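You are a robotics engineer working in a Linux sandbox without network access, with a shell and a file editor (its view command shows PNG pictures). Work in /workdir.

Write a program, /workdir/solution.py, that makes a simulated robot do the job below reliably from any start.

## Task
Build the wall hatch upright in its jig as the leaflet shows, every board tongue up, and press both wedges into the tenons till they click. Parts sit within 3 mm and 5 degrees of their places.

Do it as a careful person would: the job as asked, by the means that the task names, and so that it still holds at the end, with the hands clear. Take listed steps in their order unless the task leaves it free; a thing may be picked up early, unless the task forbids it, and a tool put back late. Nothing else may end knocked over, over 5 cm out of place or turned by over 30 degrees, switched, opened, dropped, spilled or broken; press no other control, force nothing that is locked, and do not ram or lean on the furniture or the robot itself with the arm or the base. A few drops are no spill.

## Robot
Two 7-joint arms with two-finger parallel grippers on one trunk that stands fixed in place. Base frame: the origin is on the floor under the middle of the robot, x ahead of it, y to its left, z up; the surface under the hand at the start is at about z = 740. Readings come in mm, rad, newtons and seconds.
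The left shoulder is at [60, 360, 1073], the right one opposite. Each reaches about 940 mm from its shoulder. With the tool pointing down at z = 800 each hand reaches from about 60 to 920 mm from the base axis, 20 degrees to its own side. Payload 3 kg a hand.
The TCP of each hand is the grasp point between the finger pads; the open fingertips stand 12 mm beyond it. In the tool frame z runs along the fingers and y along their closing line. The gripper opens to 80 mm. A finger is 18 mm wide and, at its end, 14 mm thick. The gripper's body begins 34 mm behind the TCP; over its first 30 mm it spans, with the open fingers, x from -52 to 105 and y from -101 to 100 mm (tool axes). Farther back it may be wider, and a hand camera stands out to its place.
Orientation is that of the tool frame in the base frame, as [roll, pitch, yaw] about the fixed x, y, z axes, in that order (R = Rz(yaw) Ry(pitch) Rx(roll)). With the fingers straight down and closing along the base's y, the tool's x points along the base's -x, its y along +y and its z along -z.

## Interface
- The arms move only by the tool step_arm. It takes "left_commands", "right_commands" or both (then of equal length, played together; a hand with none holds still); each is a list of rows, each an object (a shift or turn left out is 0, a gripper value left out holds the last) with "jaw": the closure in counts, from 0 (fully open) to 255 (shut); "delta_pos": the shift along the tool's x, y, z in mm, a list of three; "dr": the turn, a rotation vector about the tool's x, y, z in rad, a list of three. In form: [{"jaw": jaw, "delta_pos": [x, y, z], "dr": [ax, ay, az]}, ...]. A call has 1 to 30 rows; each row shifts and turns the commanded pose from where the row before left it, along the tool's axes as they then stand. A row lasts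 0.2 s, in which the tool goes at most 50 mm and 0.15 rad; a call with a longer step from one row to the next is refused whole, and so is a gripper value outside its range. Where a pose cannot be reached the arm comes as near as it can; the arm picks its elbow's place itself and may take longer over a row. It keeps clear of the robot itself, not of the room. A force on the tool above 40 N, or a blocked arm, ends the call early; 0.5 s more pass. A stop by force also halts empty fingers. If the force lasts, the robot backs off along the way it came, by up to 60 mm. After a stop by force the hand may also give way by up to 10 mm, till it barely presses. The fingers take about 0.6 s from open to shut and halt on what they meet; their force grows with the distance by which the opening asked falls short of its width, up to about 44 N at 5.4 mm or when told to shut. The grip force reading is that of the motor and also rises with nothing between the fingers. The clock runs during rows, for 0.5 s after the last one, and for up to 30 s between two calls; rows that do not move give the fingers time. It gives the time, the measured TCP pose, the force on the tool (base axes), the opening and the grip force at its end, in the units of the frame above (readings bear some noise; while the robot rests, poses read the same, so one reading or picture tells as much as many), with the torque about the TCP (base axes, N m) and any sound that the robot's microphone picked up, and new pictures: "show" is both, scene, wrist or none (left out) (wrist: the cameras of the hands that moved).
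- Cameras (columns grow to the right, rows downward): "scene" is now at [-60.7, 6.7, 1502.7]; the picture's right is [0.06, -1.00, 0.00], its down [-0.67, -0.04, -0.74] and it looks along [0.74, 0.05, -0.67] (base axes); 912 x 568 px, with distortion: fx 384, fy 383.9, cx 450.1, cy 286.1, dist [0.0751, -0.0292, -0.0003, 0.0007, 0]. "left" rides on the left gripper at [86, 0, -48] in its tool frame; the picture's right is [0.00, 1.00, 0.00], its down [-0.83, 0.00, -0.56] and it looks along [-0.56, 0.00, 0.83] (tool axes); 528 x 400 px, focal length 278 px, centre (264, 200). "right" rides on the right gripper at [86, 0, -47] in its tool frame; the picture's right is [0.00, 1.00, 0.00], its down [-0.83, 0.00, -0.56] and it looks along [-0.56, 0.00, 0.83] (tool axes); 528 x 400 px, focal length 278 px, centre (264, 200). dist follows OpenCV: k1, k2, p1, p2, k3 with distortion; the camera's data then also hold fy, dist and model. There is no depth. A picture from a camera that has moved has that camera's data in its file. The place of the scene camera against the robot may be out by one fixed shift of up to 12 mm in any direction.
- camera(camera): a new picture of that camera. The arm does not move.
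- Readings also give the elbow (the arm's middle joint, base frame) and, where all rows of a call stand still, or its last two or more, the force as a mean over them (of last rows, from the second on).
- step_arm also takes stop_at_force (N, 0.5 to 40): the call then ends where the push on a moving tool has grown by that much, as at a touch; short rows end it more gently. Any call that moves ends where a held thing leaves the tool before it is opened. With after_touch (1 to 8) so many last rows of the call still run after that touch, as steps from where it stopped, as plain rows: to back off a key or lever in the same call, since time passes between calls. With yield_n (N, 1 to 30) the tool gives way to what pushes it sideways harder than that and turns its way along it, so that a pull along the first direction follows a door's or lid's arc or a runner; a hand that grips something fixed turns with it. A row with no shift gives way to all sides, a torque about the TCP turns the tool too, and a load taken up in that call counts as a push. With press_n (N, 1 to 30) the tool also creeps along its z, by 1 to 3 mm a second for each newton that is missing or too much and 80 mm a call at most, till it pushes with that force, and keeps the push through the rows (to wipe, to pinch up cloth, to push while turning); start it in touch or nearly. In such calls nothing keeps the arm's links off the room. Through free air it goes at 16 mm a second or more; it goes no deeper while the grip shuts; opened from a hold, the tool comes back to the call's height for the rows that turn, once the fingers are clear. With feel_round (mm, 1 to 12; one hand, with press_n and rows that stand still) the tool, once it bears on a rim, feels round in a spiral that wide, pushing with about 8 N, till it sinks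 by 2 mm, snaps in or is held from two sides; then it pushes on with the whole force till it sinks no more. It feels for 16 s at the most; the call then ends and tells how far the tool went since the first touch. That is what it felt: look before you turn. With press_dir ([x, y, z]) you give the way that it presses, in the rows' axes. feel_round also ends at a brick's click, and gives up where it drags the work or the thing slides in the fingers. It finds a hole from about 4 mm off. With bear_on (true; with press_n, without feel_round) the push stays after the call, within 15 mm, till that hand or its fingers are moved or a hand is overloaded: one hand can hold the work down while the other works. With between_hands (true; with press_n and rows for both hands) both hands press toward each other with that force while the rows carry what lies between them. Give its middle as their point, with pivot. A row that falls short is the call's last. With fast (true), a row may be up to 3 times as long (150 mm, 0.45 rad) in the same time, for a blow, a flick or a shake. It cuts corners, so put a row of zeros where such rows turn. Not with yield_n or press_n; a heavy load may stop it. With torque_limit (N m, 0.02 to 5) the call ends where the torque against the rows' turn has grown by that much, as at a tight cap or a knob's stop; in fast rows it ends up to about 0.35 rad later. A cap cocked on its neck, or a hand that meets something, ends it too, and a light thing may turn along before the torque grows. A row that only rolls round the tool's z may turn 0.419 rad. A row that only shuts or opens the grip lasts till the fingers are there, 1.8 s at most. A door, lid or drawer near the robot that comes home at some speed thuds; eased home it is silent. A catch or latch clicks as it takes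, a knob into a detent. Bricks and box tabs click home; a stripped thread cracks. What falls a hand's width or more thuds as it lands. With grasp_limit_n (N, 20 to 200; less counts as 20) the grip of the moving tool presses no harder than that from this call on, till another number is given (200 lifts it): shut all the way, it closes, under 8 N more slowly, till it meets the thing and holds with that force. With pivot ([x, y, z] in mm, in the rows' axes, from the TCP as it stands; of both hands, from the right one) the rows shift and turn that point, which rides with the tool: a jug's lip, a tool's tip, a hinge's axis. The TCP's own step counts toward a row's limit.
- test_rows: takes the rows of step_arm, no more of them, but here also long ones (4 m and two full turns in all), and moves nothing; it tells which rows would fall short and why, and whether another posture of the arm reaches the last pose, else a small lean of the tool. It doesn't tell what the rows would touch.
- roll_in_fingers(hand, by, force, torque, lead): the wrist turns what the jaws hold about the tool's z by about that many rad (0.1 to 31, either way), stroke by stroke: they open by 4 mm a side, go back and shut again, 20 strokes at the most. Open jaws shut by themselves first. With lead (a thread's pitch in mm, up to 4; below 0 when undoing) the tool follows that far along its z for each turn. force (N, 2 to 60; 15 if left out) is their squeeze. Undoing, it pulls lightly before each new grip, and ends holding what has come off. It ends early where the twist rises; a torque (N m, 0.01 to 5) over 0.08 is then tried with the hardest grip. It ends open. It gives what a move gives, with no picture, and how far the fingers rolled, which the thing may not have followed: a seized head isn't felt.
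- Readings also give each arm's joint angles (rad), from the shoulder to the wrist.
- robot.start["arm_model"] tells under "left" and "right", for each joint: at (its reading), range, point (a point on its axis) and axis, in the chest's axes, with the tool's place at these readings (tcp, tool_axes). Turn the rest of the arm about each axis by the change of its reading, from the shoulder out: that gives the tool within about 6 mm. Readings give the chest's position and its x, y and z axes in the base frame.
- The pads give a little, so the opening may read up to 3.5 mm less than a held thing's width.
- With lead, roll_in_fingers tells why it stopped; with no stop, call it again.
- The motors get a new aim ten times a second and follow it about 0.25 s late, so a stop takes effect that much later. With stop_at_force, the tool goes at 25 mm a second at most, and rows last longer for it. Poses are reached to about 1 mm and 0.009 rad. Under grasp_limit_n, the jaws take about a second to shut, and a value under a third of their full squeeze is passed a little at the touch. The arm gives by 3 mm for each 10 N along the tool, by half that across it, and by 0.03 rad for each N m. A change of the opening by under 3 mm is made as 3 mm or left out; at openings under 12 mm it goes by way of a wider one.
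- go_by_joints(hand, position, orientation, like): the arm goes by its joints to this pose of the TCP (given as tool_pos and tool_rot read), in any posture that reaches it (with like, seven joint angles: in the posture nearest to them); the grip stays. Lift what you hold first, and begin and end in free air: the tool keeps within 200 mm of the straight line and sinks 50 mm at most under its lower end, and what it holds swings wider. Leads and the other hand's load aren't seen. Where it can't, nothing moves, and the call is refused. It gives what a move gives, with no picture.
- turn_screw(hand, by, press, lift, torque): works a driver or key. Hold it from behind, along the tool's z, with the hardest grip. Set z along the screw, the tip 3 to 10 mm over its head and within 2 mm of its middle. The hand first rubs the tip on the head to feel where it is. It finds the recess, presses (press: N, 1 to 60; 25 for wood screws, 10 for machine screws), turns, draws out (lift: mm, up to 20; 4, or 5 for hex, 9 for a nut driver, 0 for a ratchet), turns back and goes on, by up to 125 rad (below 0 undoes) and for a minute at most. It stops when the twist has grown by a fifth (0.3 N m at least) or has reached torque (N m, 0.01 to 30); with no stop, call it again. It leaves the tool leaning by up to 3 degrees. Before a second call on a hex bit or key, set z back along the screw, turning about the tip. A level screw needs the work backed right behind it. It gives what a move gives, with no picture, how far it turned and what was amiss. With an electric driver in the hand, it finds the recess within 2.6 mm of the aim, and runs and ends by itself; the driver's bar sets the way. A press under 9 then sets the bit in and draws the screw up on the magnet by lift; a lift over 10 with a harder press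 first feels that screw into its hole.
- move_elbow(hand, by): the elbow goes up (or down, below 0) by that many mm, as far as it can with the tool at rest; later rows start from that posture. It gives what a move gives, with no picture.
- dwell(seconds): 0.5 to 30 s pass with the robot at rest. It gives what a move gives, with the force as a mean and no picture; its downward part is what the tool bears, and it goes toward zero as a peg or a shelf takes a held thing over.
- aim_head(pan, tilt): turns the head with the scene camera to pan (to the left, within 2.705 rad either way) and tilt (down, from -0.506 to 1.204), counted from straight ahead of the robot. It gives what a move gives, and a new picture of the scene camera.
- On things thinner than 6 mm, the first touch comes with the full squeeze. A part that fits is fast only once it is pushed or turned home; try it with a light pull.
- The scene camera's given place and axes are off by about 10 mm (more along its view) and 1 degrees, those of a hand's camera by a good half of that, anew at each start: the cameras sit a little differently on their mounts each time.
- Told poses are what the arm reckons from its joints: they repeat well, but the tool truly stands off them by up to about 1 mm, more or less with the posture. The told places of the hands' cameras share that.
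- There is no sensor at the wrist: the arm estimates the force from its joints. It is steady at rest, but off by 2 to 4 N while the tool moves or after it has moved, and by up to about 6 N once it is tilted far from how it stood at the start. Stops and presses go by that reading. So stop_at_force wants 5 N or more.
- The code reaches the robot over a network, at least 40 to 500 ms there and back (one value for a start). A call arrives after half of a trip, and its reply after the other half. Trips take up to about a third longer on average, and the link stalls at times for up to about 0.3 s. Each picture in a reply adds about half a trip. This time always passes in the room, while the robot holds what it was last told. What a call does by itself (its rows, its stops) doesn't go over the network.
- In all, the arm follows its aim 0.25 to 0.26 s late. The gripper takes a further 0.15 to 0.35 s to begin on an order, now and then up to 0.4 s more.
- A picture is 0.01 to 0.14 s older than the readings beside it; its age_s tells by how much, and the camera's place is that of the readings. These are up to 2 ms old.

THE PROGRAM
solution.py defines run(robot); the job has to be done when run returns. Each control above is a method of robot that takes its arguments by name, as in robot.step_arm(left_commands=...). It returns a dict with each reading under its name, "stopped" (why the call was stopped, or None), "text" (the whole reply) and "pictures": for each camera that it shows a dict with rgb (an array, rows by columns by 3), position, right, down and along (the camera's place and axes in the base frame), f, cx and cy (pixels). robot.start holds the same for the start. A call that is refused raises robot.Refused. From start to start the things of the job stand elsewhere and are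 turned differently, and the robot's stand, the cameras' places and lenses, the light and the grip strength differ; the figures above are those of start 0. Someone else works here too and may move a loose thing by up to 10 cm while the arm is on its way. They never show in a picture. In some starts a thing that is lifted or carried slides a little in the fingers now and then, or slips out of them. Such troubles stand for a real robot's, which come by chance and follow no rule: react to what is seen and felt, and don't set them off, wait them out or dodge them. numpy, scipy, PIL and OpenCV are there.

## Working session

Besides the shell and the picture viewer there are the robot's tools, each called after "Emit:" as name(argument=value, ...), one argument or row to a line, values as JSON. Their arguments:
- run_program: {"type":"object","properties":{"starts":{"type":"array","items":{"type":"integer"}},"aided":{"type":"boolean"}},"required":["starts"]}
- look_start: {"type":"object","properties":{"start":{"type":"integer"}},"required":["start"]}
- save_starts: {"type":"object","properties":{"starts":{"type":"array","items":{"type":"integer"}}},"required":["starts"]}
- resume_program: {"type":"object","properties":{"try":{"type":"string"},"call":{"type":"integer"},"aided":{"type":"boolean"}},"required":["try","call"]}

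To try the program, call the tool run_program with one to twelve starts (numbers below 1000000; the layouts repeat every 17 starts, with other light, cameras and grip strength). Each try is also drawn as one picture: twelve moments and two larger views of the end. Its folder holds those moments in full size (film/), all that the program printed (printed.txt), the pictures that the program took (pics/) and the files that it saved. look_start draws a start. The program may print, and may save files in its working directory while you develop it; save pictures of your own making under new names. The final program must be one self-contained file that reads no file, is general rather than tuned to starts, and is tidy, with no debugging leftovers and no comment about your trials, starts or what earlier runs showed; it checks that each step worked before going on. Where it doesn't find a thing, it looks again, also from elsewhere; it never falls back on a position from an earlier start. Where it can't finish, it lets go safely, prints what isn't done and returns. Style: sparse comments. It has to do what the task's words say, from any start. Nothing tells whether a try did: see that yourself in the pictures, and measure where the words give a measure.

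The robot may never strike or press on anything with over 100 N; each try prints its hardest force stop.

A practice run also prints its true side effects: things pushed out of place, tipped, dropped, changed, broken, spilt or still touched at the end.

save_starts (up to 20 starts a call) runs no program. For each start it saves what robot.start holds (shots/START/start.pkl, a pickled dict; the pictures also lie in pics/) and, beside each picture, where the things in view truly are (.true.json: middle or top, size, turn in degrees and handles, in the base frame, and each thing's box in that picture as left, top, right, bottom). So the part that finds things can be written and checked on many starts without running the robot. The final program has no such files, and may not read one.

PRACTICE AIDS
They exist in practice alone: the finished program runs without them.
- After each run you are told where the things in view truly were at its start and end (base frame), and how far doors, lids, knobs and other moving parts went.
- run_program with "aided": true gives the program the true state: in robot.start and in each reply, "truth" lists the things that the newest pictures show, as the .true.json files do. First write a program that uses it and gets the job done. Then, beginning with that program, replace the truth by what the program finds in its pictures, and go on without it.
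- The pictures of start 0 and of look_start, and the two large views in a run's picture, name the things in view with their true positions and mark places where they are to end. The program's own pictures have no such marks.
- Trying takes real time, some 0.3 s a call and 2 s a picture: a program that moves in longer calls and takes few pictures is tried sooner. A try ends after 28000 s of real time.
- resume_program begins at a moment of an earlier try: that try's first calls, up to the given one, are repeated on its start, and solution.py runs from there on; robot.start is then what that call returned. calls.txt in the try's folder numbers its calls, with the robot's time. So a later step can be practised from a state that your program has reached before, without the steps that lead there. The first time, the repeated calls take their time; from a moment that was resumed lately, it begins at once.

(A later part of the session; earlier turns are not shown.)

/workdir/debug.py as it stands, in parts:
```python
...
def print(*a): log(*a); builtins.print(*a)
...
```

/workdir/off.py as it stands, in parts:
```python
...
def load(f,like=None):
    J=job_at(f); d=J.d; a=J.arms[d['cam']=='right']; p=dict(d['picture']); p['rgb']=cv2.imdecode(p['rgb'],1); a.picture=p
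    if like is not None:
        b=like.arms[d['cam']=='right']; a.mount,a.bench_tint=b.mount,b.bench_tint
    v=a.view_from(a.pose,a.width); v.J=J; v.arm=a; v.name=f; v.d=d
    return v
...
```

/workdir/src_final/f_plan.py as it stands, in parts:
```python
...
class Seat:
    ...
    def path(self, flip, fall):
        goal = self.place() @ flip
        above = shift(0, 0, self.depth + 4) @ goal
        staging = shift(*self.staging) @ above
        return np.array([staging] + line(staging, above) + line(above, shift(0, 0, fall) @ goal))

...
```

Emit:
run_program(
  starts=[6009,6010,6011,6012,6013,6014,6015,6016],
)

```text
start 6009: the program ran to its end; ended at 1055 s after 571 calls; force stops 0; side effects: none; picture: runs/032_start6009/film.png
truly, at the start (base frame, mm): tongued rail middle [787.0, 197.0, 760.0], turned 1.0 degrees; grooved rail middle [809.0, 436.0, 757.0], turned 7.0 degrees; grooved stile middle [791.0, 263.0, 753.0], turned -84.0 degrees; grooved stile middle [778.0, 352.0, 753.0], turned -85.0 degrees; pale hatch board middle [645.0, -305.0, 769.0], turned -90.0 degrees; pale hatch board middle [695.0, -305.0, 769.0], turned -90.0 degrees; pale hatch board middle [795.0, -305.0, 769.0], turned -90.0 degrees; pale hatch board middle [845.0, -305.0, 769.0], turned -90.0 degrees; slotted hatch board middle [745.0, -305.0, 769.0], turned -90.0 degrees; pale hatch board middle [895.0, -305.0, 769.0], turned -90.0 degrees; tenon wedge middle [660.0, 25.0, 765.0], turned -90.0 degrees; tenon wedge middle [660.0, -25.0, 765.0], turned -90.0 degrees
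truly, at the end (base frame, mm): tongued rail middle [785.0, -1.0, 772.0], turned -90.0 degrees; grooved rail middle [785.0, -1.0, 1020.0], turned -90.0 degrees; grooved stile middle [785.0, -112.0, 896.0], turned 90.0 degrees; grooved stile middle [785.0, 111.0, 896.0], turned -90.0 degrees; pale hatch board middle [785.0, 0.0, 843.0], turned 90.0 degrees; pale hatch board middle [786.0, -1.0, 807.0], turned 90.0 degrees; pale hatch board middle [785.0, -1.0, 879.0], turned 90.0 degrees; pale hatch board middle [785.0, -1.0, 915.0], turned -90.0 degrees; slotted hatch board middle [785.0, -1.0, 951.0], turned 90.0 degrees; pale hatch board middle [785.0, 0.0, 987.0], turned -90.0 degrees; tenon wedge middle [785.0, 115.0, 1036.0], turned -89.0 degrees; tenon wedge middle [785.0, -116.0, 1036.0], turned -90.0 degrees
The hatch is built and both wedges have clicked.

start 6010: the program ran to its end; ended at 1122 s after 531 calls; force stops 0; side effects: none; picture: runs/032_start6010/film.png
truly, at the start (base frame, mm): tongued rail middle [788.0, 226.0, 760.0], turned -1.0 degrees; grooved rail middle [778.0, 432.0, 757.0], turned 11.0 degrees; grooved stile middle [787.0, 281.0, 753.0], turned -92.0 degrees; grooved stile middle [757.0, 337.0, 753.0], turned -89.0 degrees; pale hatch board middle [645.0, -305.0, 769.0], turned -90.0 degrees; pale hatch board middle [695.0, -305.0, 769.0], turned -90.0 degrees; pale hatch board middle [795.0, -305.0, 769.0], turned -90.0 degrees; pale hatch board middle [845.0, -305.0, 769.0], turned -90.0 degrees; slotted hatch board middle [745.0, -305.0, 769.0], turned -90.0 degrees; pale hatch board middle [895.0, -305.0, 769.0], turned -90.0 degrees; tenon wedge middle [660.0, 25.0, 765.0], turned -90.0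 degrees; tenon wedge middle [660.0, -25.0, 765.0], turned -90.0 degrees
truly, at the end (base frame, mm): tongued rail middle [785.0, -1.0, 772.0], turned -90.0 degrees; grooved rail middle [785.0, -1.0, 1020.0], turned -90.0 degrees; grooved stile middle [786.0, 112.0, 896.0], turned -90.0 degrees; grooved stile middle [785.0, -112.0, 896.0], turned 90.0 degrees; pale hatch board middle [785.0, -1.0, 843.0], turned 90.0 degrees; pale hatch board middle [785.0, -1.0, 807.0], turned 90.0 degrees; pale hatch board middle [785.0, 0.0, 879.0], turned 90.0 degrees; pale hatch board middle [786.0, -1.0, 915.0], turned -90.0 degrees; slotted hatch board middle [786.0, 0.0, 951.0], turned 90.0 degrees; pale hatch board middle [786.0, 0.0, 987.0], turned -90.0 degrees; tenon wedge middle [786.0, 115.0, 1036.0], turned -90.0 degrees; tenon wedge middle [785.0, -116.0, 1036.0], turned -90.0 degrees
The hatch is built and both wedges have clicked.

start 6011: the program ran to its end; ended at 1070 s after 561 calls; force stops 0; side effects: none; picture: runs/032_start6011/film.png
truly, at the start (base frame, mm): tongued rail middle [734.0, 207.0, 760.0], turned 4.0 degrees; grooved rail middle [780.0, 441.0, 757.0], turned -17.0 degrees; grooved stile middle [733.0, 277.0, 753.0], turned -87.0 degrees; grooved stile middle [738.0, 346.0, 753.0], turned -90.0 degrees; pale hatch board middle [645.0, -305.0, 769.0], turned -90.0 degrees; pale hatch board middle [695.0, -305.0, 769.0], turned -90.0 degrees; pale hatch board middle [795.0, -305.0, 769.0], turned -90.0 degrees; pale hatch board middle [845.0, -305.0, 769.0], turned -90.0 degrees; slotted hatch board middle [745.0, -305.0, 769.0], turned -90.0 degrees; pale hatch board middle [895.0, -305.0, 769.0], turned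 -90.0 degrees; tenon wedge middle [660.0, 25.0, 765.0], turned -90.0 degrees; tenon wedge middle [660.0, -25.0, 765.0], turned -90.0 degrees
truly, at the end (base frame, mm): tongued rail middle [785.0, 0.0, 772.0], turned -90.0 degrees; grooved rail middle [785.0, -1.0, 1020.0], turned -90.0 degrees; grooved stile middle [785.0, 111.0, 896.0], turned -90.0 degrees; grooved stile middle [785.0, -112.0, 896.0], turned 90.0 degrees; pale hatch board middle [785.0, 0.0, 843.0], turned 90.0 degrees; pale hatch board middle [785.0, 0.0, 807.0], turned 90.0 degrees; pale hatch board middle [785.0, -1.0, 879.0], turned 90.0 degrees; pale hatch board middle [785.0, -1.0, 915.0], turned -90.0 degrees; slotted hatch board middle [785.0, -1.0, 951.0], turned 90.0 degrees; pale hatch board middle [785.0, -1.0, 987.0], turned -90.0 degrees; tenon wedge middle [785.0, 115.0, 1036.0], turned -90.0 degrees; tenon wedge middle [785.0, -116.0, 1036.0], turned -89.0 degrees
The hatch is built and both wedges have clicked.

start 6012: the program ran to its end; ended at 1043 s after 571 calls; force stops 0; side effects: none; picture: runs/032_start6012/film.png
truly, at the start (base frame, mm): tongued rail middle [748.0, 197.0, 760.0], turned -1.0 degrees; grooved rail middle [739.0, 424.0, 757.0], turned -4.0 degrees; grooved stile middle [760.0, 270.0, 753.0], turned -94.0 degrees; grooved stile middle [740.0, 342.0, 753.0], turned -87.0 degrees; pale hatch board middle [645.0, -305.0, 769.0], turned -90.0 degrees; pale hatch board middle [695.0, -305.0, 769.0], turned -90.0 degrees; pale hatch board middle [795.0, -305.0, 769.0], turned -90.0 degrees; pale hatch board middle [845.0, -305.0, 769.0], turned -90.0 degrees; slotted hatch board middle [745.0, -305.0, 769.0], turned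 -90.0 degrees; pale hatch board middle [895.0, -305.0, 769.0], turned -90.0 degrees; tenon wedge middle [660.0, 25.0, 765.0], turned -90.0 degrees; tenon wedge middle [660.0, -25.0, 765.0], turned -90.0 degrees
truly, at the end (base frame, mm): tongued rail middle [785.0, 0.0, 772.0], turned -90.0 degrees; grooved rail middle [785.0, 0.0, 1020.0], turned 90.0 degrees; grooved stile middle [785.0, -112.0, 897.0], turned 90.0 degrees; grooved stile middle [785.0, 112.0, 896.0], turned -90.0 degrees; pale hatch board middle [785.0, 0.0, 843.0], turned 90.0 degrees; pale hatch board middle [785.0, 0.0, 807.0], turned 90.0 degrees; pale hatch board middle [785.0, 0.0, 879.0], turned 90.0 degrees; pale hatch board middle [785.0, 0.0, 915.0], turned -90.0 degrees; slotted hatch board middle [785.0, 0.0, 951.0], turned 90.0 degrees; pale hatch board middle [785.0, 1.0, 987.0], turned -90.0 degrees; tenon wedge middle [785.0, 116.0, 1036.0], turned -90.0 degrees; tenon wedge middle [785.0, -116.0, 1036.0], turned -90.0 degrees
The hatch is built and both wedges have clicked.

start 6013: the program ran to its end; ended at 1215 s after 532 calls; force stops 0; side effects: none; picture: runs/032_start6013/film.png
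truly, at the start (base frame, mm): tongued rail middle [810.0, 206.0, 760.0], turned 4.0 degrees; grooved rail middle [747.0, 406.0, 757.0], turned 2.0 degrees; grooved stile middle [756.0, 270.0, 753.0], turned -93.0 degrees; grooved stile middle [765.0, 334.0, 753.0], turned -89.0 degrees; pale hatch board middle [645.0, -305.0, 769.0], turned -90.0 degrees; pale hatch board middle [695.0, -305.0, 769.0], turned -90.0 degrees; pale hatch board middle [795.0, -305.0, 769.0], turned -90.0 degrees; pale hatch board middle [845.0, -305.0, 769.0], turned -90.0 degrees; slotted hatch board middle [745.0, -305.0, 769.0], turned -90.0 degrees; pale hatch board middle [895.0, -305.0, 769.0], turned -90.0 degrees; tenon wedge middle [660.0, 25.0, 765.0], turned -90.0 degrees; tenon wedge middle [660.0, -25.0, 765.0], turned -90.0 degrees
truly, at the end (base frame, mm): tongued rail middle [785.0, 0.0, 772.0], turned -90.0 degrees; grooved rail middle [785.0, 0.0, 1020.0], turned -90.0 degrees; grooved stile middle [785.0, 112.0, 897.0], turned -90.0 degrees; grooved stile middle [785.0, -112.0, 897.0], turned 90.0 degrees; pale hatch board middle [786.0, 1.0, 843.0], turned 90.0 degrees; pale hatch board middle [785.0, 0.0, 807.0], turned 90.0 degrees; pale hatch board middle [786.0, 1.0, 879.0], turned 90.0 degrees; pale hatch board middle [786.0, 1.0, 915.0], turned -90.0 degrees; slotted hatch board middle [786.0, 1.0, 951.0], turned 90.0 degrees; pale hatch board middle [786.0, 0.0, 987.0], turned -90.0 degrees; tenon wedge middle [785.0, 116.0, 1036.0], turned -90.0 degrees; tenon wedge middle [785.0, -116.0, 1036.0], turned -90.0 degrees
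The hatch is built and both wedges have clicked.

start 6014: the program ran to its end; ended at 1005 s after 543 calls; force stops 0; side effects: none; picture: runs/032_start6014/film.png
truly, at the start (base frame, mm): tongued rail middle [765.0, 216.0, 760.0], turned 2.0 degrees; grooved rail middle [736.0, 433.0, 757.0], turned -6.0 degrees; grooved stile middle [785.0, 280.0, 753.0], turned -91.0 degrees; grooved stile middle [765.0, 346.0, 753.0], turned -92.0 degrees; pale hatch board middle [645.0, -305.0, 769.0], turned -90.0 degrees; pale hatch board middle [695.0, -305.0, 769.0], turned -90.0 degrees; pale hatch board middle [795.0, -305.0, 769.0], turned -90.0 degrees; pale hatch board middle [845.0, -305.0, 769.0], turned -90.0 degrees; slotted hatch board middle [745.0, -305.0, 769.0], turned -90.0 degrees; pale hatch board middle [895.0, -305.0, 769.0], turned -90.0 degrees; tenon wedge middle [660.0, 25.0, 765.0], turned -90.0 degrees; tenon wedge middle [660.0, -25.0, 765.0], turned -90.0 degrees
truly, at the end (base frame, mm): tongued rail middle [785.0, 0.0, 772.0], turned -90.0 degrees; grooved rail middle [785.0, 0.0, 1020.0], turned 90.0 degrees; grooved stile middle [785.0, -112.0, 896.0], turned 90.0 degrees; grooved stile middle [785.0, 112.0, 896.0], turned -90.0 degrees; pale hatch board middle [786.0, -1.0, 843.0], turned 90.0 degrees; pale hatch board middle [785.0, -1.0, 807.0], turned 90.0 degrees; pale hatch board middle [786.0, -1.0, 879.0], turned 90.0 degrees; pale hatch board middle [786.0, 0.0, 915.0], turned -90.0 degrees; slotted hatch board middle [786.0, -1.0, 951.0], turned 90.0 degrees; pale hatch board middle [786.0, 0.0, 987.0], turned -90.0 degrees; tenon wedge middle [785.0, 116.0, 1036.0], turned -90.0 degrees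; tenon wedge middle [785.0, -116.0, 1036.0], turned -90.0 degrees
The hatch is built and both wedges have clicked.

start 6015: the program ran to its end; ended at 1593 s after 746 calls; force stops 0; side effects: none; picture: runs/032_start6015/film.png
truly, at the start (base frame, mm): tongued rail middle [762.0, 212.0, 760.0], turned -6.0 degrees; grooved rail middle [726.0, 425.0, 757.0], turned -1.0 degrees; grooved stile middle [766.0, 284.0, 753.0], turned -88.0 degrees; grooved stile middle [814.0, 367.0, 753.0], turned -90.0 degrees; pale hatch board middle [645.0, -305.0, 769.0], turned -90.0 degrees; pale hatch board middle [695.0, -305.0, 769.0], turned -90.0 degrees; pale hatch board middle [795.0, -305.0, 769.0], turned -90.0 degrees; pale hatch board middle [845.0, -305.0, 769.0], turned -90.0 degrees; slotted hatch board middle [745.0, -305.0, 769.0], turned -90.0 degrees; pale hatch board middle [895.0, -305.0, 769.0], turned -90.0 degrees; tenon wedge middle [660.0, 25.0, 765.0], turned -90.0 degrees; tenon wedge middle [660.0, -25.0, 765.0], turned -90.0 degrees
truly, at the end (base frame, mm): tongued rail middle [785.0, -1.0, 772.0], turned -90.0 degrees; grooved rail middle [785.0, 0.0, 1020.0], turned 90.0 degrees; grooved stile middle [785.0, 112.0, 896.0], turned -90.0 degrees; grooved stile middle [785.0, -112.0, 896.0], turned 90.0 degrees; pale hatch board middle [785.0, 0.0, 879.0], turned 90.0 degrees; pale hatch board middle [785.0, -1.0, 807.0], turned 90.0 degrees; pale hatch board middle [785.0, -1.0, 843.0], turned 90.0 degrees; pale hatch board middle [785.0, 0.0, 915.0], turned -90.0 degrees; slotted hatch board middle [785.0, 0.0, 951.0], turned 90.0 degrees; pale hatch board middle [785.0, -1.0, 987.0], turned -90.0 degrees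; tenon wedge middle [785.0, 115.0, 1036.0], turned -90.0 degrees; tenon wedge middle [785.0, -116.0, 1036.0], turned -90.0 degrees
The hatch is built and both wedges have clicked.

start 6016: the program ran to its end; ended at 1286 s after 607 calls; force stops 0; side effects: none; picture: runs/032_start6016/film.png
truly, at the start (base frame, mm): tongued rail middle [742.0, 217.0, 760.0], turned 3.0 degrees; grooved rail middle [751.0, 427.0, 757.0], turned 15.0 degrees; grooved stile middle [764.0, 282.0, 753.0], turned -90.0 degrees; grooved stile middle [764.0, 345.0, 753.0], turned -90.0 degrees; pale hatch board middle [645.0, -305.0, 769.0], turned -90.0 degrees; pale hatch board middle [695.0, -305.0, 769.0], turned -90.0 degrees; pale hatch board middle [795.0, -305.0, 769.0], turned -90.0 degrees; pale hatch board middle [845.0, -305.0, 769.0], turned -90.0 degrees; slotted hatch board middle [745.0, -305.0, 769.0], turned -90.0 degrees; pale hatch board middle [895.0, -305.0, 769.0], turned -90.0 degrees; tenon wedge middle [660.0, 25.0, 765.0], turned -90.0 degrees; tenon wedge middle [660.0, -25.0, 765.0], turned -90.0 degrees
truly, at the end (base frame, mm): tongued rail middle [785.0, -1.0, 772.0], turned -90.0 degrees; grooved rail middle [785.0, -1.0, 1020.0], turned -90.0 degrees; grooved stile middle [785.0, 111.0, 897.0], turned -90.0 degrees; grooved stile middle [785.0, -112.0, 896.0], turned 90.0 degrees; pale hatch board middle [785.0, -1.0, 879.0], turned -90.0 degrees; pale hatch board middle [785.0, 0.0, 843.0], turned 90.0 degrees; pale hatch board middle [785.0, -1.0, 807.0], turned 90.0 degrees; pale hatch board middle [785.0, -1.0, 915.0], turned -90.0 degrees; slotted hatch board middle [785.0, -1.0, 951.0], turned 90.0 degrees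; pale hatch board middle [785.0, -1.0, 987.0], turned -90.0 degrees; tenon wedge middle [785.0, 115.0, 1036.0], turned -90.0 degrees; tenon wedge middle [785.0, -116.0, 1036.0], turned -89.0 degrees
The hatch is built and both wedges have clicked.
```

```bash
cd /workdir && md5sum solution.py && ls runs/032_start6015 && head -5 runs/032_start6015/calls.txt | cut -c1-200; for r in runs/03[12]_*; do echo "$(basename $r) dwell: $(grep -c dwell $r/calls.txt) at $(grep dwell $r/calls.txt | awk '{print $1}' | tr '\n' ' ')"; done; grep -il "thud\|left the tool" -r runs/032_start6015 | head
```

```text
b10b1ab724329e161da4bab41bc5cf93  solution.py
calls.txt
film
film.png
pics
printed.txt
solution.py
1 2.4 s go_by_joints
2 5.1 s go_by_joints
3 6.4 s aim_head
4 9.6 s go_by_joints
5 11.8 s go_by_joints
031_start6001 dwell: 0 at 
031_start6002 dwell: 0 at 
031_start6003 dwell: 0 at 
031_start6004 dwell: 0 at 
031_start6005 dwell: 1 at 101 
031_start6006 dwell: 0 at 
031_start6007 dwell: 0 at 
031_start6008 dwell: 0 at 
032_start6009 dwell: 0 at 
032_start6010 dwell: 0 at 
032_start6011 dwell: 0 at 
032_start6012 dwell: 0 at 
032_start6013 dwell: 0 at 
032_start6014 dwell: 0 at 
032_start6015 dwell: 0 at 
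032_start6016 dwell: 0 at 
runs/032_start6015/solution.py
runs/032_start6015/pics/124_right.png
```

View /workdir/runs/032_start6015/film.png

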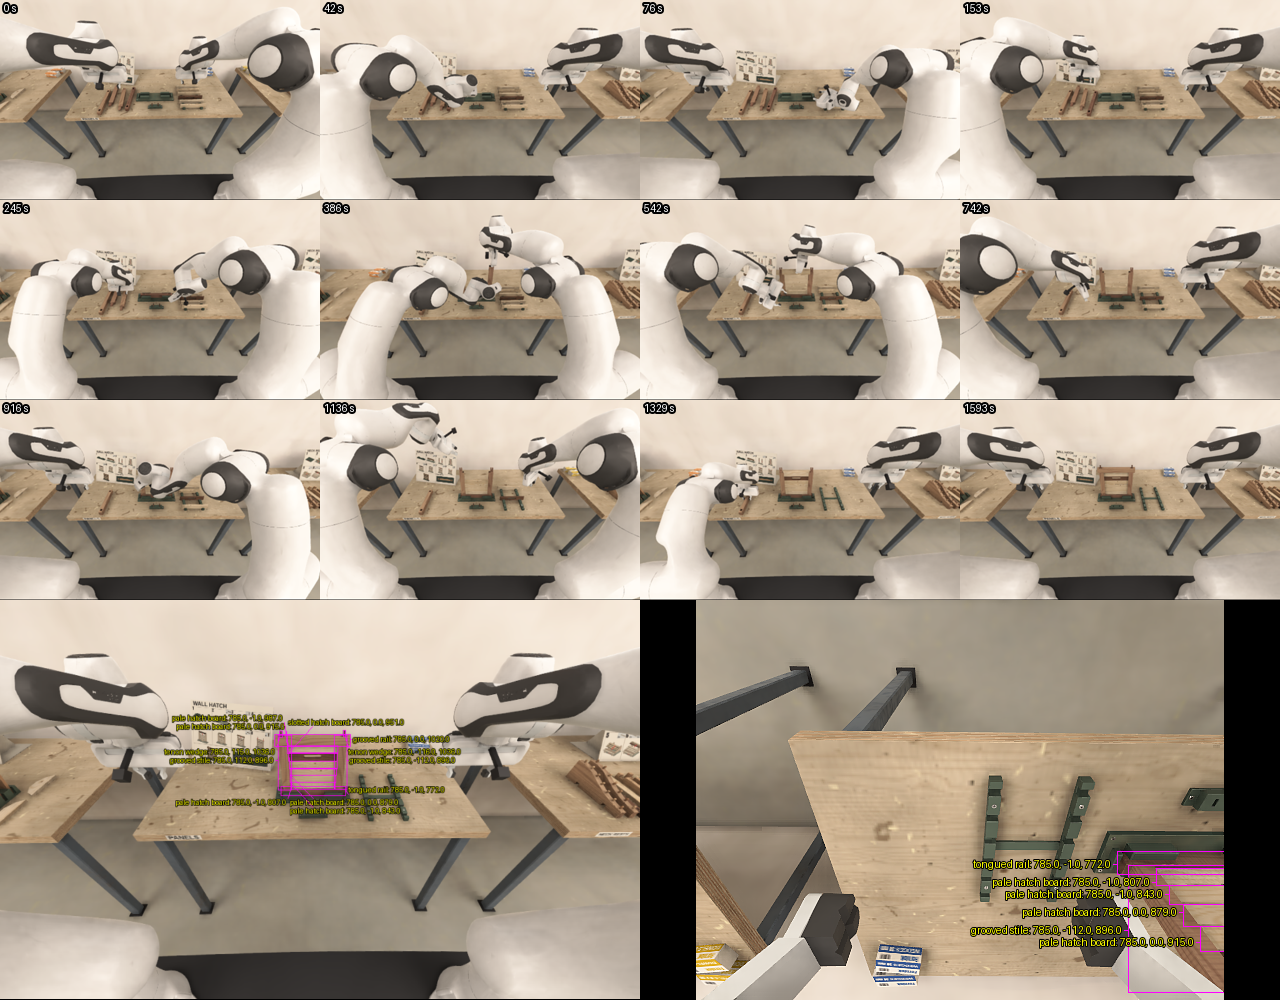

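```bash
cd /workdir && ls runs/032_start6015/pics | head -8; cat > t50.py <<'EOF'
import glob,re,json,numpy as np,cv2,os
out=[]
for r in sorted(glob.glob('runs/03[12]_*')):
    calls=[l.split() for l in open(r+'/calls.txt') if l.split() and l.split()[0].isdigit()]
    s=''.join({'go_by_joints':'g','camera':'C','step_arm':'s','aim_head':'C','dwell':'d'}[c[3]] for c in calls)
    first=s.index('s')
    hits=[m for m in re.finditer(r'(g+s?C){4,}',s) if m.start()>first]
    pics=sorted(f for f in glob.glob(r+'/pics/*.png') if not os.path.basename(f).startswith('000'))
    print(r,len(calls),len(pics),s.count('C'),[(m.start()+1,m[0].count('C'),s[:m.start()].count('C')) for m in hits])
    for m in hits: out.append((r,m.start()+1,s[:m.start()].count('C'),m[0].count('C'),pics))
import pickle; pickle.dump(out,open('v/searches.pkl','wb'))
EOF
python t50.py
```

```text
000_left.json
000_left.png
000_right.json
000_right.png
000_scene.json
000_scene.png
004_scene.json
004_scene.png
runs/031_start6001 552 130 130 [(186, 4, 46), (227, 4, 56), (266, 4, 66), (314, 4, 76), (359, 4, 86), (399, 4, 95), (437, 4, 104)]
runs/031_start6002 523 125 125 [(171, 6, 45), (221, 4, 57), (262, 4, 67), (306, 4, 77), (350, 4, 87)]
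runs/031_start6003 529 125 125 [(178, 4, 46), (219, 4, 56), (260, 4, 66), (297, 4, 76), (339, 4, 86), (380, 4, 95), (415, 4, 104)]
runs/031_start6004 561 131 131 [(191, 4, 47), (227, 4, 56), (266, 4, 66), (312, 4, 76), (358, 4, 86), (394, 4, 95), (439, 4, 104)]
runs/031_start6005 567 133 133 [(102, 5, 28), (177, 4, 48), (222, 4, 58), (264, 4, 68), (313, 4, 78), (357, 4, 88), (395, 4, 97)]
runs/031_start6006 559 129 129 [(185, 4, 46), (223, 4, 55), (268, 4, 65), (312, 4, 75), (359, 4, 85), (402, 4, 94), (433, 4, 103)]
runs/031_start6007 580 143 143 [(66, 5, 20), (192, 4, 51), (229, 4, 61), (272, 4, 71), (314, 4, 81), (359, 4, 91), (392, 4, 100), (428, 4, 109), (476, 7, 117)]
runs/031_start6008 555 127 127 [(172, 5, 44), (191, 4, 50), (227, 4, 59), (269, 4, 69), (317, 4, 79), (410, 4, 98), (454, 4, 107)]
runs/032_start6009 569 132 132 [(173, 4, 48), (215, 4, 58), (258, 4, 68), (306, 4, 78), (400, 4, 97)]
runs/032_start6010 531 119 119 [(180, 4, 45), (222, 4, 55), (271, 4, 65), (315, 4, 75), (357, 4, 85), (395, 4, 94), (432, 4, 103)]
runs/032_start6011 561 136 136 [(176, 4, 47), (218, 4, 57), (263, 4, 67), (306, 4, 77), (347, 4, 87), (388, 4, 96), (498, 7, 121)]
runs/032_start6012 567 132 132 [(213, 4, 56), (253, 4, 66), (299, 4, 76), (342, 4, 86), (386, 4, 95)]
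runs/032_start6013 531 126 126 [(178, 4, 47), (219, 4, 56), (256, 4, 66), (302, 4, 76), (343, 4, 86), (379, 4, 95), (415, 4, 104)]
runs/032_start6014 542 130 130 [(177, 4, 46), (223, 4, 56), (262, 4, 65), (305, 4, 75), (338, 4, 86), (378, 4, 95)]
runs/032_start6015 745 183 183 [(82, 4, 26), (235, 4, 63), (280, 16, 72), (331, 9, 89), (364, 9, 99), (398, 8, 109), (441, 4, 118), (487, 4, 128), (530, 4, 138), (573, 4, 147), (615, 5, 155), (636, 4, 161)]
runs/032_start6016 606 147 147 [(241, 4, 65), (282, 4, 75), (330, 4, 85), (376, 4, 95), (417, 4, 104), (454, 4, 113), (480, 9, 119)]
```

```bash
cd /workdir && cat > t51.py <<'EOF'
import pickle,cv2,numpy as np,os
S=[s for s in pickle.load(open('v/searches.pkl','rb')) if s[3]>4 or (s[0].endswith('6015') and s[1] in (82,636))]
rows=[]
for r,c,i,n,pics in S:
    ims=[]
    for f in pics[i-2:i+4]:
        im=cv2.resize(cv2.imread(f),(316,240),interpolation=cv2.INTER_AREA); cv2.putText(im,r[-4:]+' '+os.path.basename(f)[:-4],(3,14),0,.5,(0,0,255),1,cv2.LINE_AA); ims.append(im)
    rows.append(np.hstack(ims))
cv2.imwrite('v/a.png',np.vstack(rows[:7])); cv2.imwrite('v/b.png',np.vstack(rows[7:])); print(len(rows))
EOF
python t51.py
```

```text
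14
```

View /workdir/v/a.png

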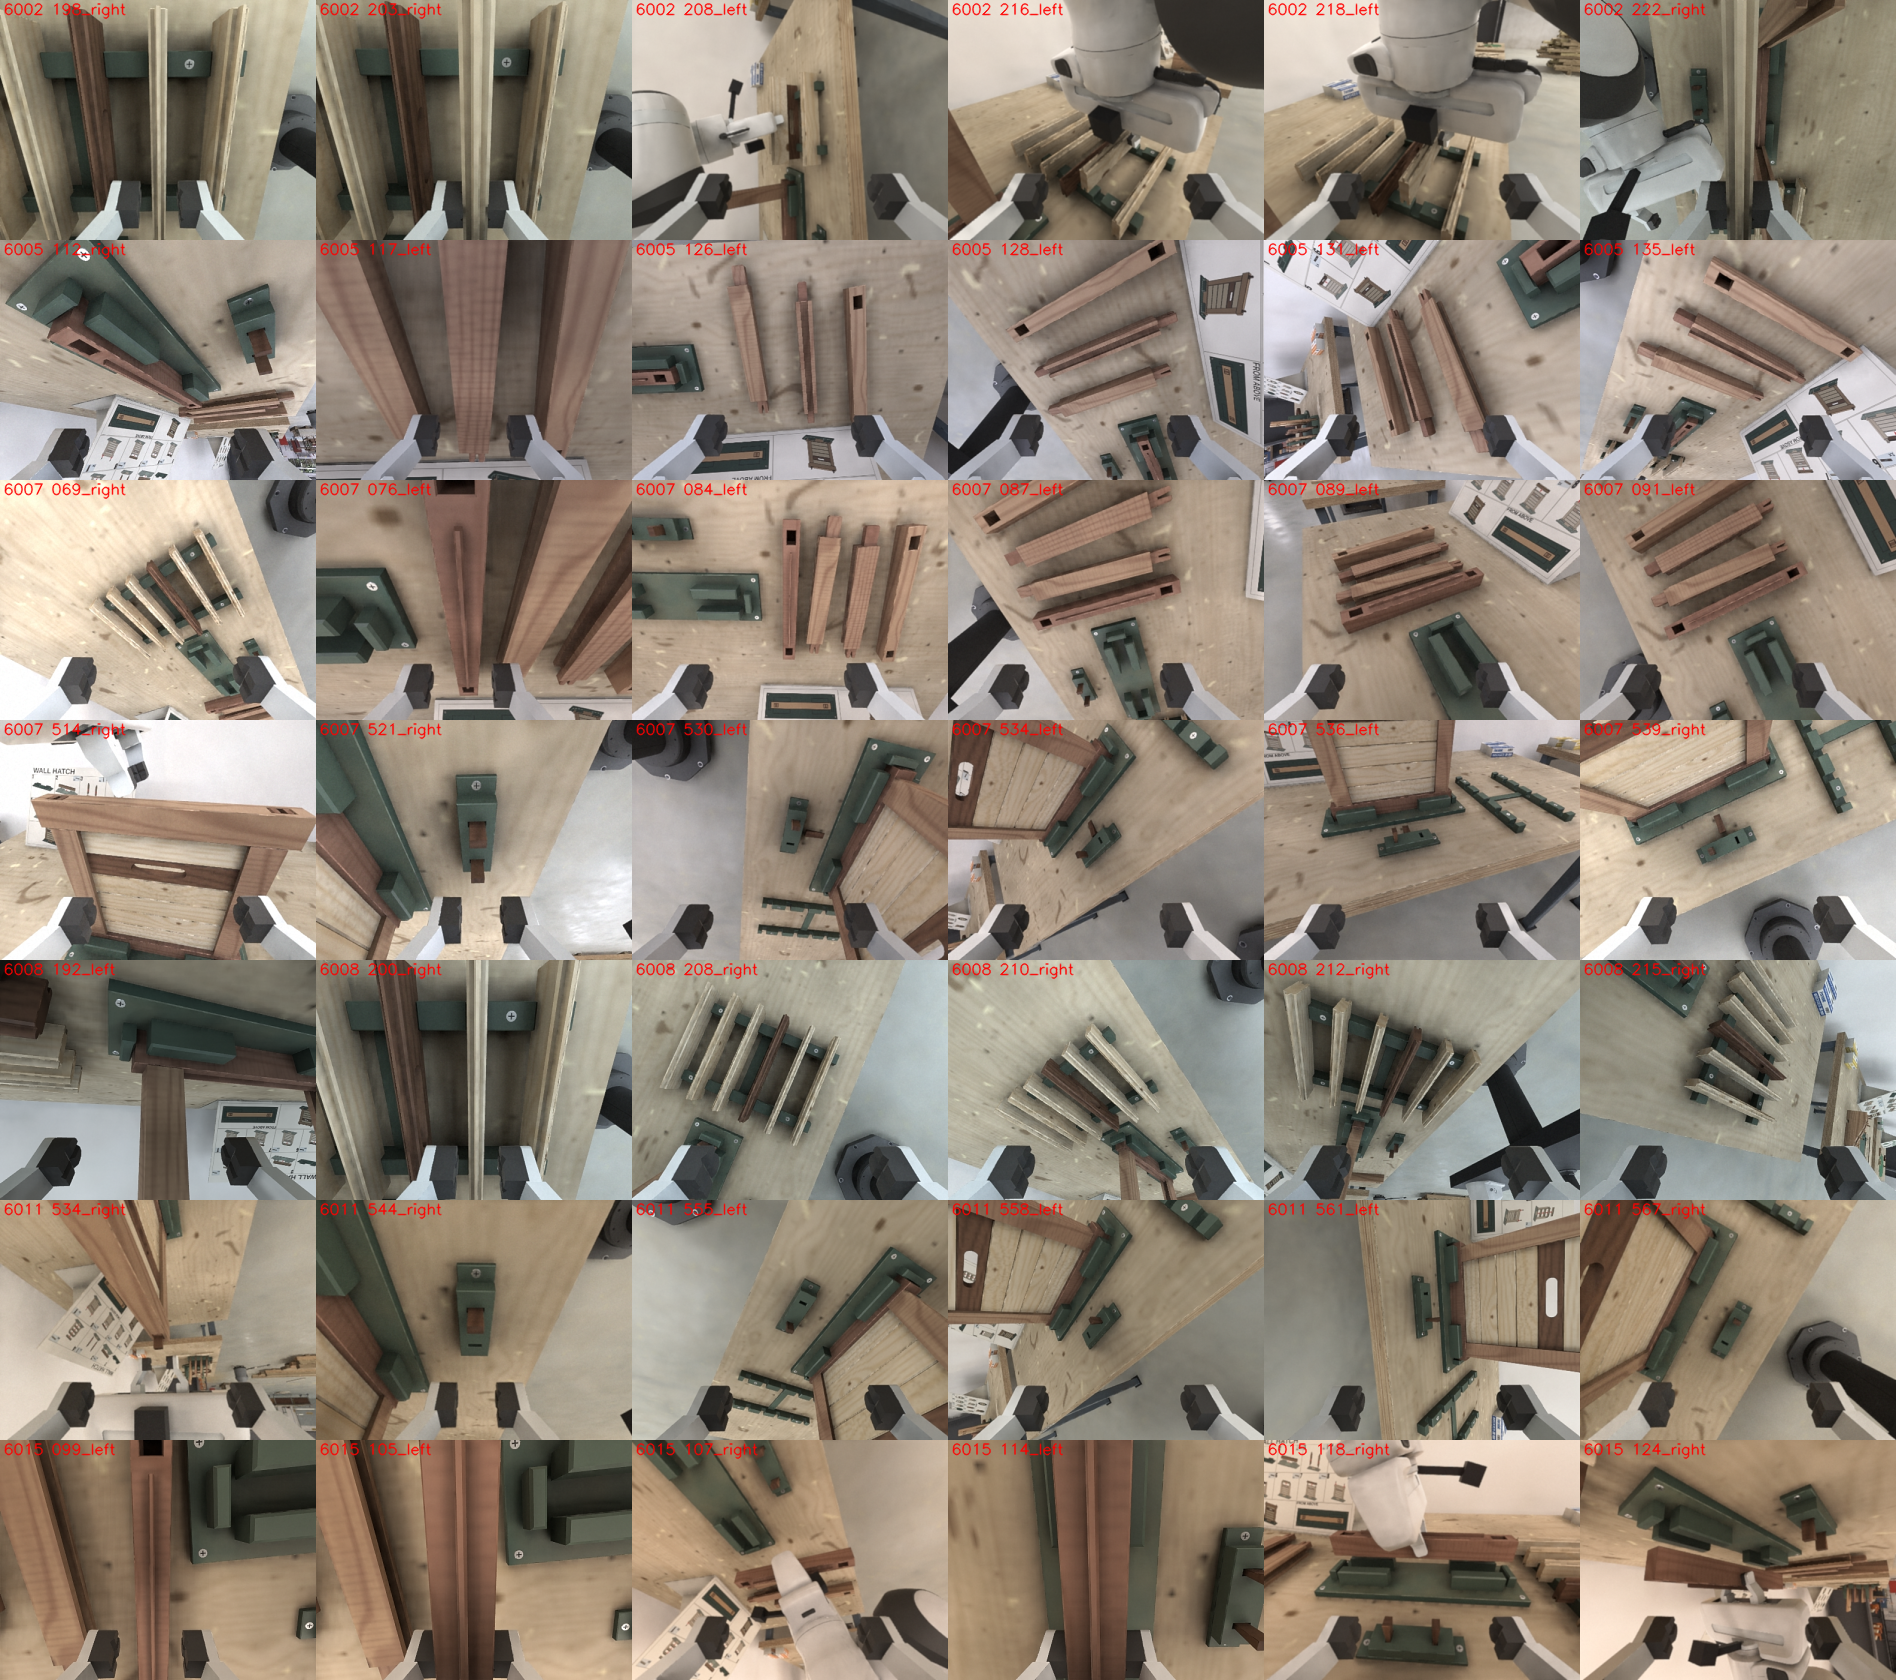

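View /workdir/v/b.png

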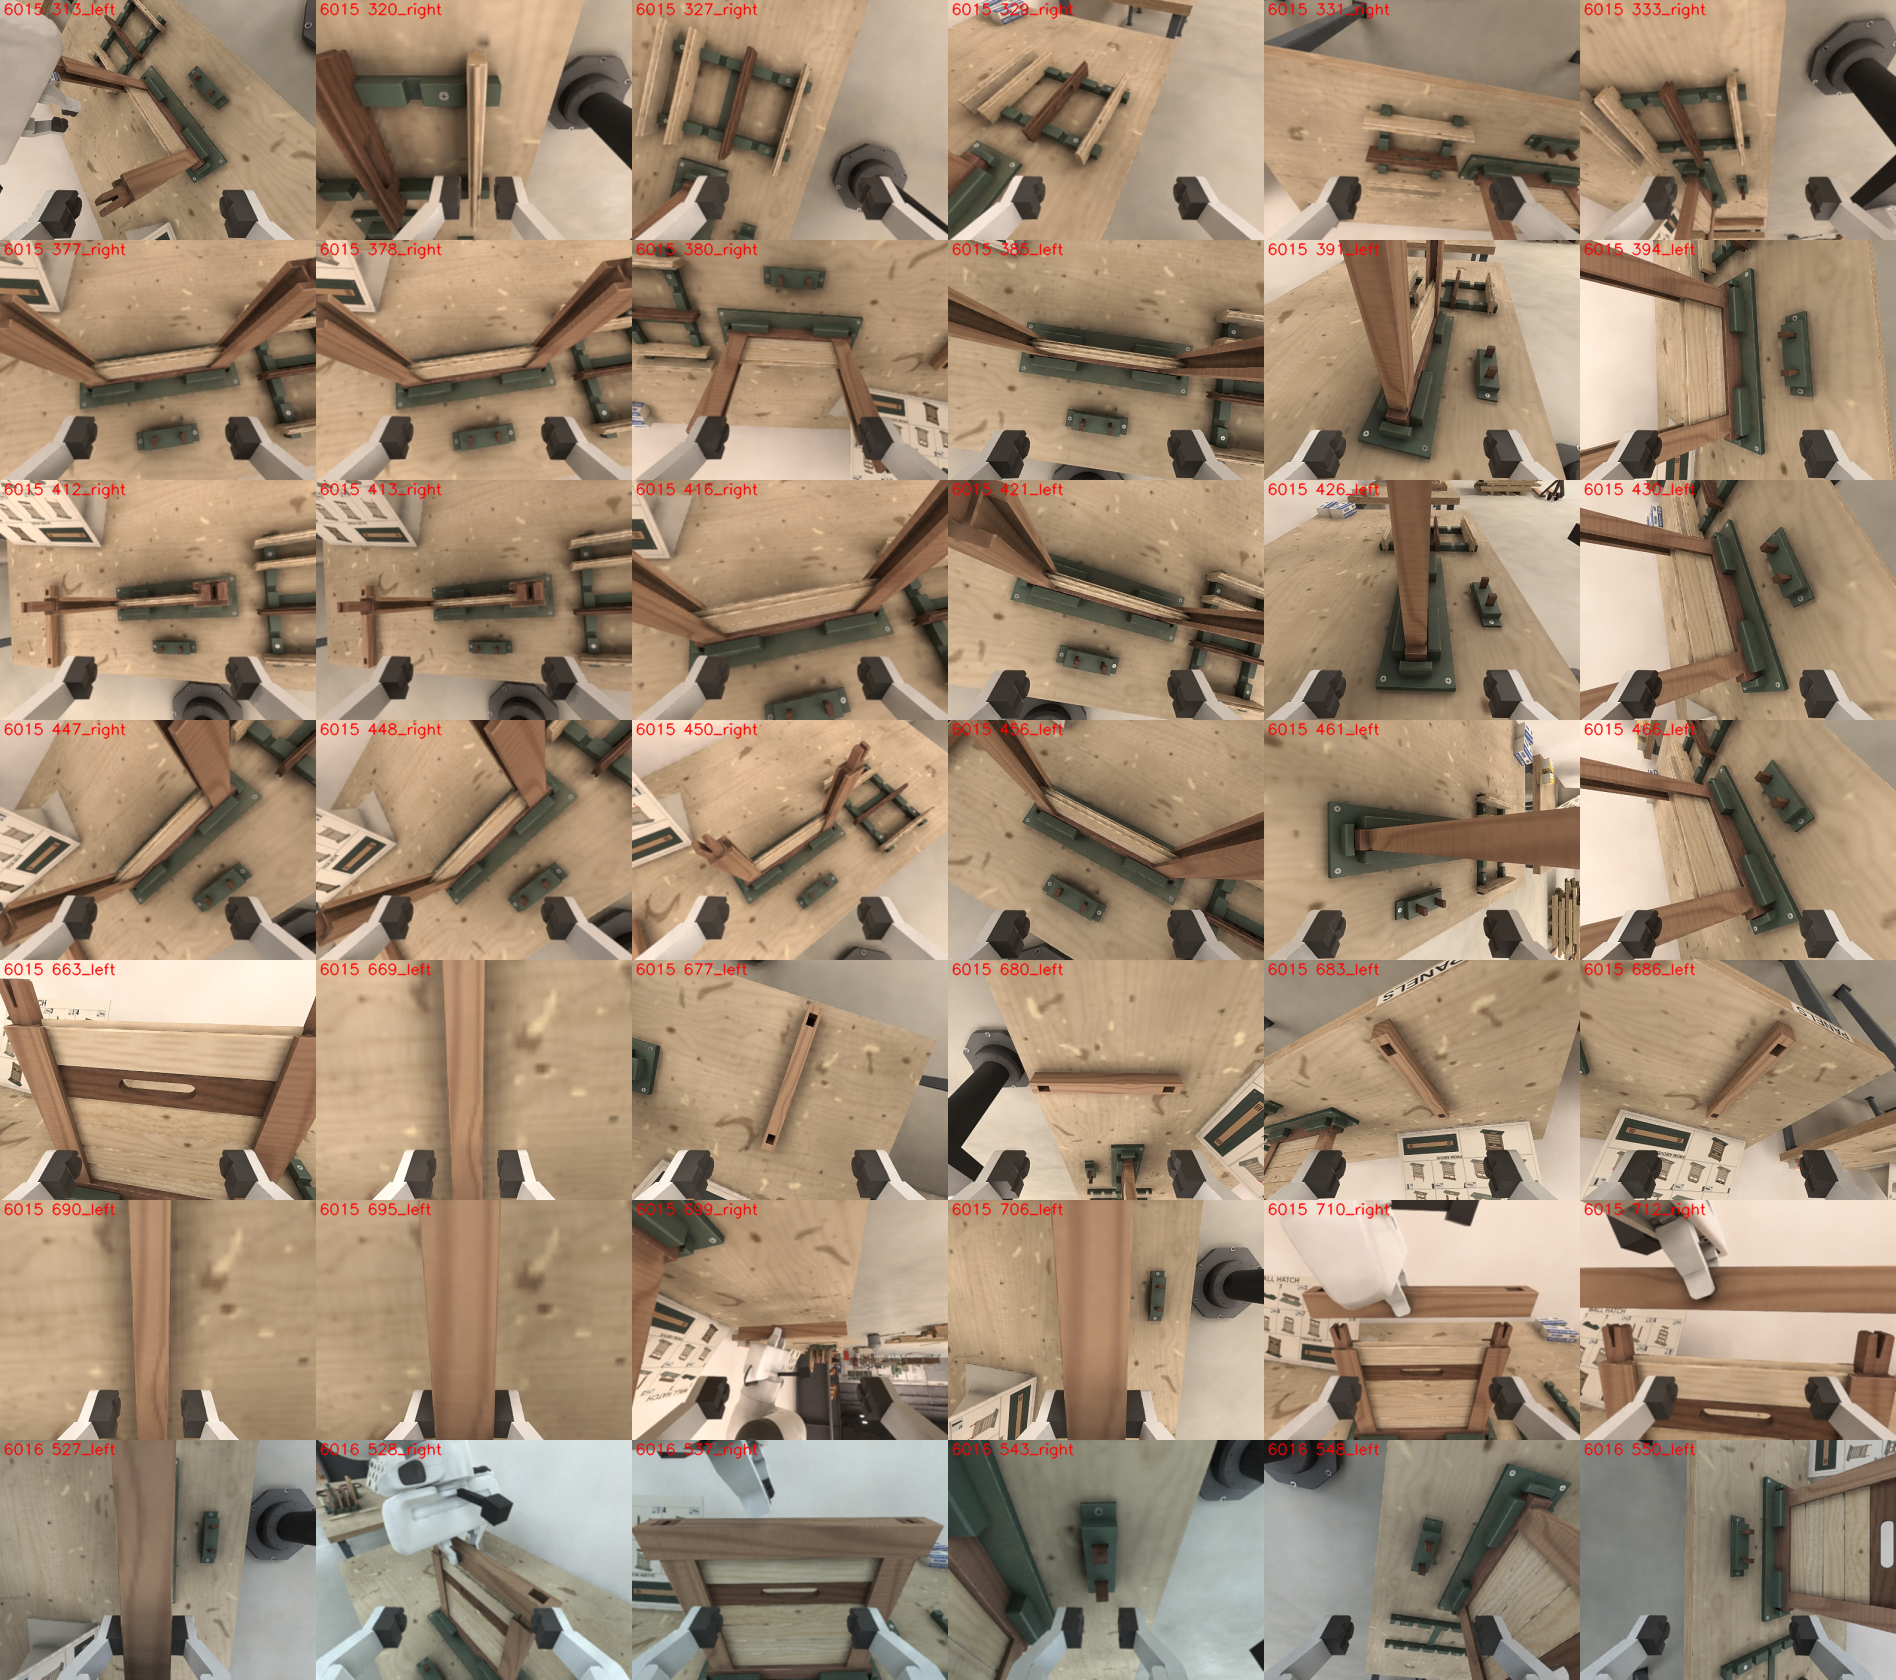

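```bash
cd /workdir && cat t40.py; sed -n 268,445p runs/032_start6015/calls.txt | awk '{printf "%s:%s ", $1, substr($4,1,1)}'; echo; ls runs/032_start6015/pics/*.png | xargs -n1 basename | awk -F_ '$1>=300 && $1<=500' | tr '\n' ' '
```

```text
from off import *
M={n:f for (n,t),f in pickle.load(open('v/map5004.pkl','rb'))}
r=R(); r.start=pickle.load(open('shots/0/start.pkl','rb')); J=Job(r)
def pic(f):
    p=json.load(open(f[:-3]+'json')); p['rgb']=cv2.imread(f)[...,::-1].copy(); return p
NOM={a.name:a.mount.copy() for a in J.arms}
def view(n):
    f=M[n]; a=J.arms['right' in f]; p=pic(f); tool=told_pose(p)@inv(NOM[a.name])
    v=View(p,tool@a.mount,tool@hand_boxes(80)[:6],a.bench_tint); v.name=f'x/{n}____'; v.tool=tool; v.arm=a; return v
def calib():
    for a in J.arms:
        ns=[n for n in M if a.name in M[n]][:5]; views=[view(n) for n in ns]
        a.bench_tint=bench_tint(views[0],740)
        for v in views: v.bench_tint=a.bench_tint
        jig=find_fixture(views,JIG,[],740)
        fit(views,[jig],[Doubt(((6,6,1),(0,0,2)),(jig,jig.pose)),Doubt((7,.6),*((v,v.pose) for v in views))]+[Doubt((.5,.1),(v,v.tool)) for v in views],[])
        m=np.mean([inv(v.tool)@v.pose for v in views],0); a.mount=aimed(m[:3,3],m[:3,2],m[:3,1]); J.jig=jig
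        print(a.name,ns,evidence(views,jig,[]),six(jig.pose),a.bench_tint)
    J.things=[J.jig]
def build(upto):
    J.things=[J.jig]; J.placed.clear()
    for s in [s for st in J.steps for s in st][:upto]:
        t=Thing(s.kind,s.place()); J.things.append(t); J.placed[s.name]=t
calib()
if __name__=='__main__':
    build(7); part=J.things[-1]; sup=[J.placed['left stile'],J.placed['right stile']]; ims=[]
    for ns in ([337],[341],[337,341],[337,341,342,345],[345],[352],[354],[357],[361],[368],[373],[376],[380],[385],[390],[392],[394]):
        build(7); part=J.things[-1]; sup=[J.placed['left stile'],J.placed['right stile']]
        vs=[view(n) for n in ns]; p0=part.pose
        doubts=[Doubt(((0.6,0.6,4),(1.2,0.6,0.6)),(part,part.pose))]+J.play_of(sup,part)
        fit(vs,[part,*sup],doubts+[wobble(v) for v in vs],J.things)
        print(ns,'E(%d %.2f %.2f %.2f)'%evidence(vs,part,J.things),six(inv(p0)@part.pose))
        if len(ns)==1: ims.append(draw(vs[0],[part,*sup],1,J.things))
    grid(ims,4)
268:g 269:c 270:g 271:g 272:g 273:g 274:s 275:c 276:s 277:s 278:s 279:s 280:g 281:s 282:c 283:g 284:c 285:g 286:c 287:g 288:c 289:g 290:c 291:g 292:c 293:g 294:g 295:c 296:g 297:g 298:c 299:g 300:c 301:g 302:g 303:g 304:c 305:g 306:g 307:g 308:g 309:c 310:g 311:g 312:g 313:c 314:g 315:c 316:g 317:g 318:c 319:g 320:g 321:g 322:g 323:g 324:c 325:g 326:g 327:g 328:g 329:c 330:c 331:g 332:c 333:g 334:g 335:g 336:g 337:c 338:g 339:g 340:g 341:g 342:c 343:g 344:g 345:c 346:g 347:c 348:g 349:g 350:g 351:g 352:g 353:c 354:g 355:g 356:c 357:g 358:g 359:c 360:g 361:g 362:c 363:c 364:g 365:g 366:c 367:g 368:g 369:g 370:g 371:c 372:g 373:g 374:g 375:g 376:c 377:g 378:g 379:c 380:g 381:g 382:c 383:g 384:g 385:g 386:g 387:c 388:g 389:g 390:g 391:c 392:g 393:g 394:c 395:g 396:c 397:c 398:g 399:c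 400:g 401:g 402:g 403:g 404:c 405:g 406:g 407:g 408:g 409:c 410:g 411:g 412:g 413:g 414:c 415:g 416:g 417:c 418:g 419:g 420:g 421:g 422:g 423:g 424:c 425:g 426:g 427:g 428:g 429:c 430:g 431:g 432:g 433:g 434:s 435:c 436:s 437:s 438:s 439:s 440:c 441:g 442:g 443:c 444:g 445:g 
300_right.png 301_left.png 308_left.png 313_left.png 320_right.png 327_right.png 329_right.png 331_right.png 333_right.png 335_right.png 338_right.png 341_right.png 344_right.png 346_left.png 350_left.png 356_left.png 360_right.png 362_right.png 365_right.png 372_right.png 377_right.png 378_right.png 380_right.png 385_left.png 391_left.png 394_left.png 396_right.png 402_right.png 405_right.png 408_right.png 412_right.png 413_right.png 416_right.png 421_left.png 426_left.png 430_left.png 433_right.png 438_right.png 442_right.png 445_right.png 447_right.png 448_right.png 450_right.png 456_left.png 461_left.png 466_left.png 469_right.png 477_right.png 482_right.png 488_right.png 493_right.png 496_left.png 500_right.png 
```

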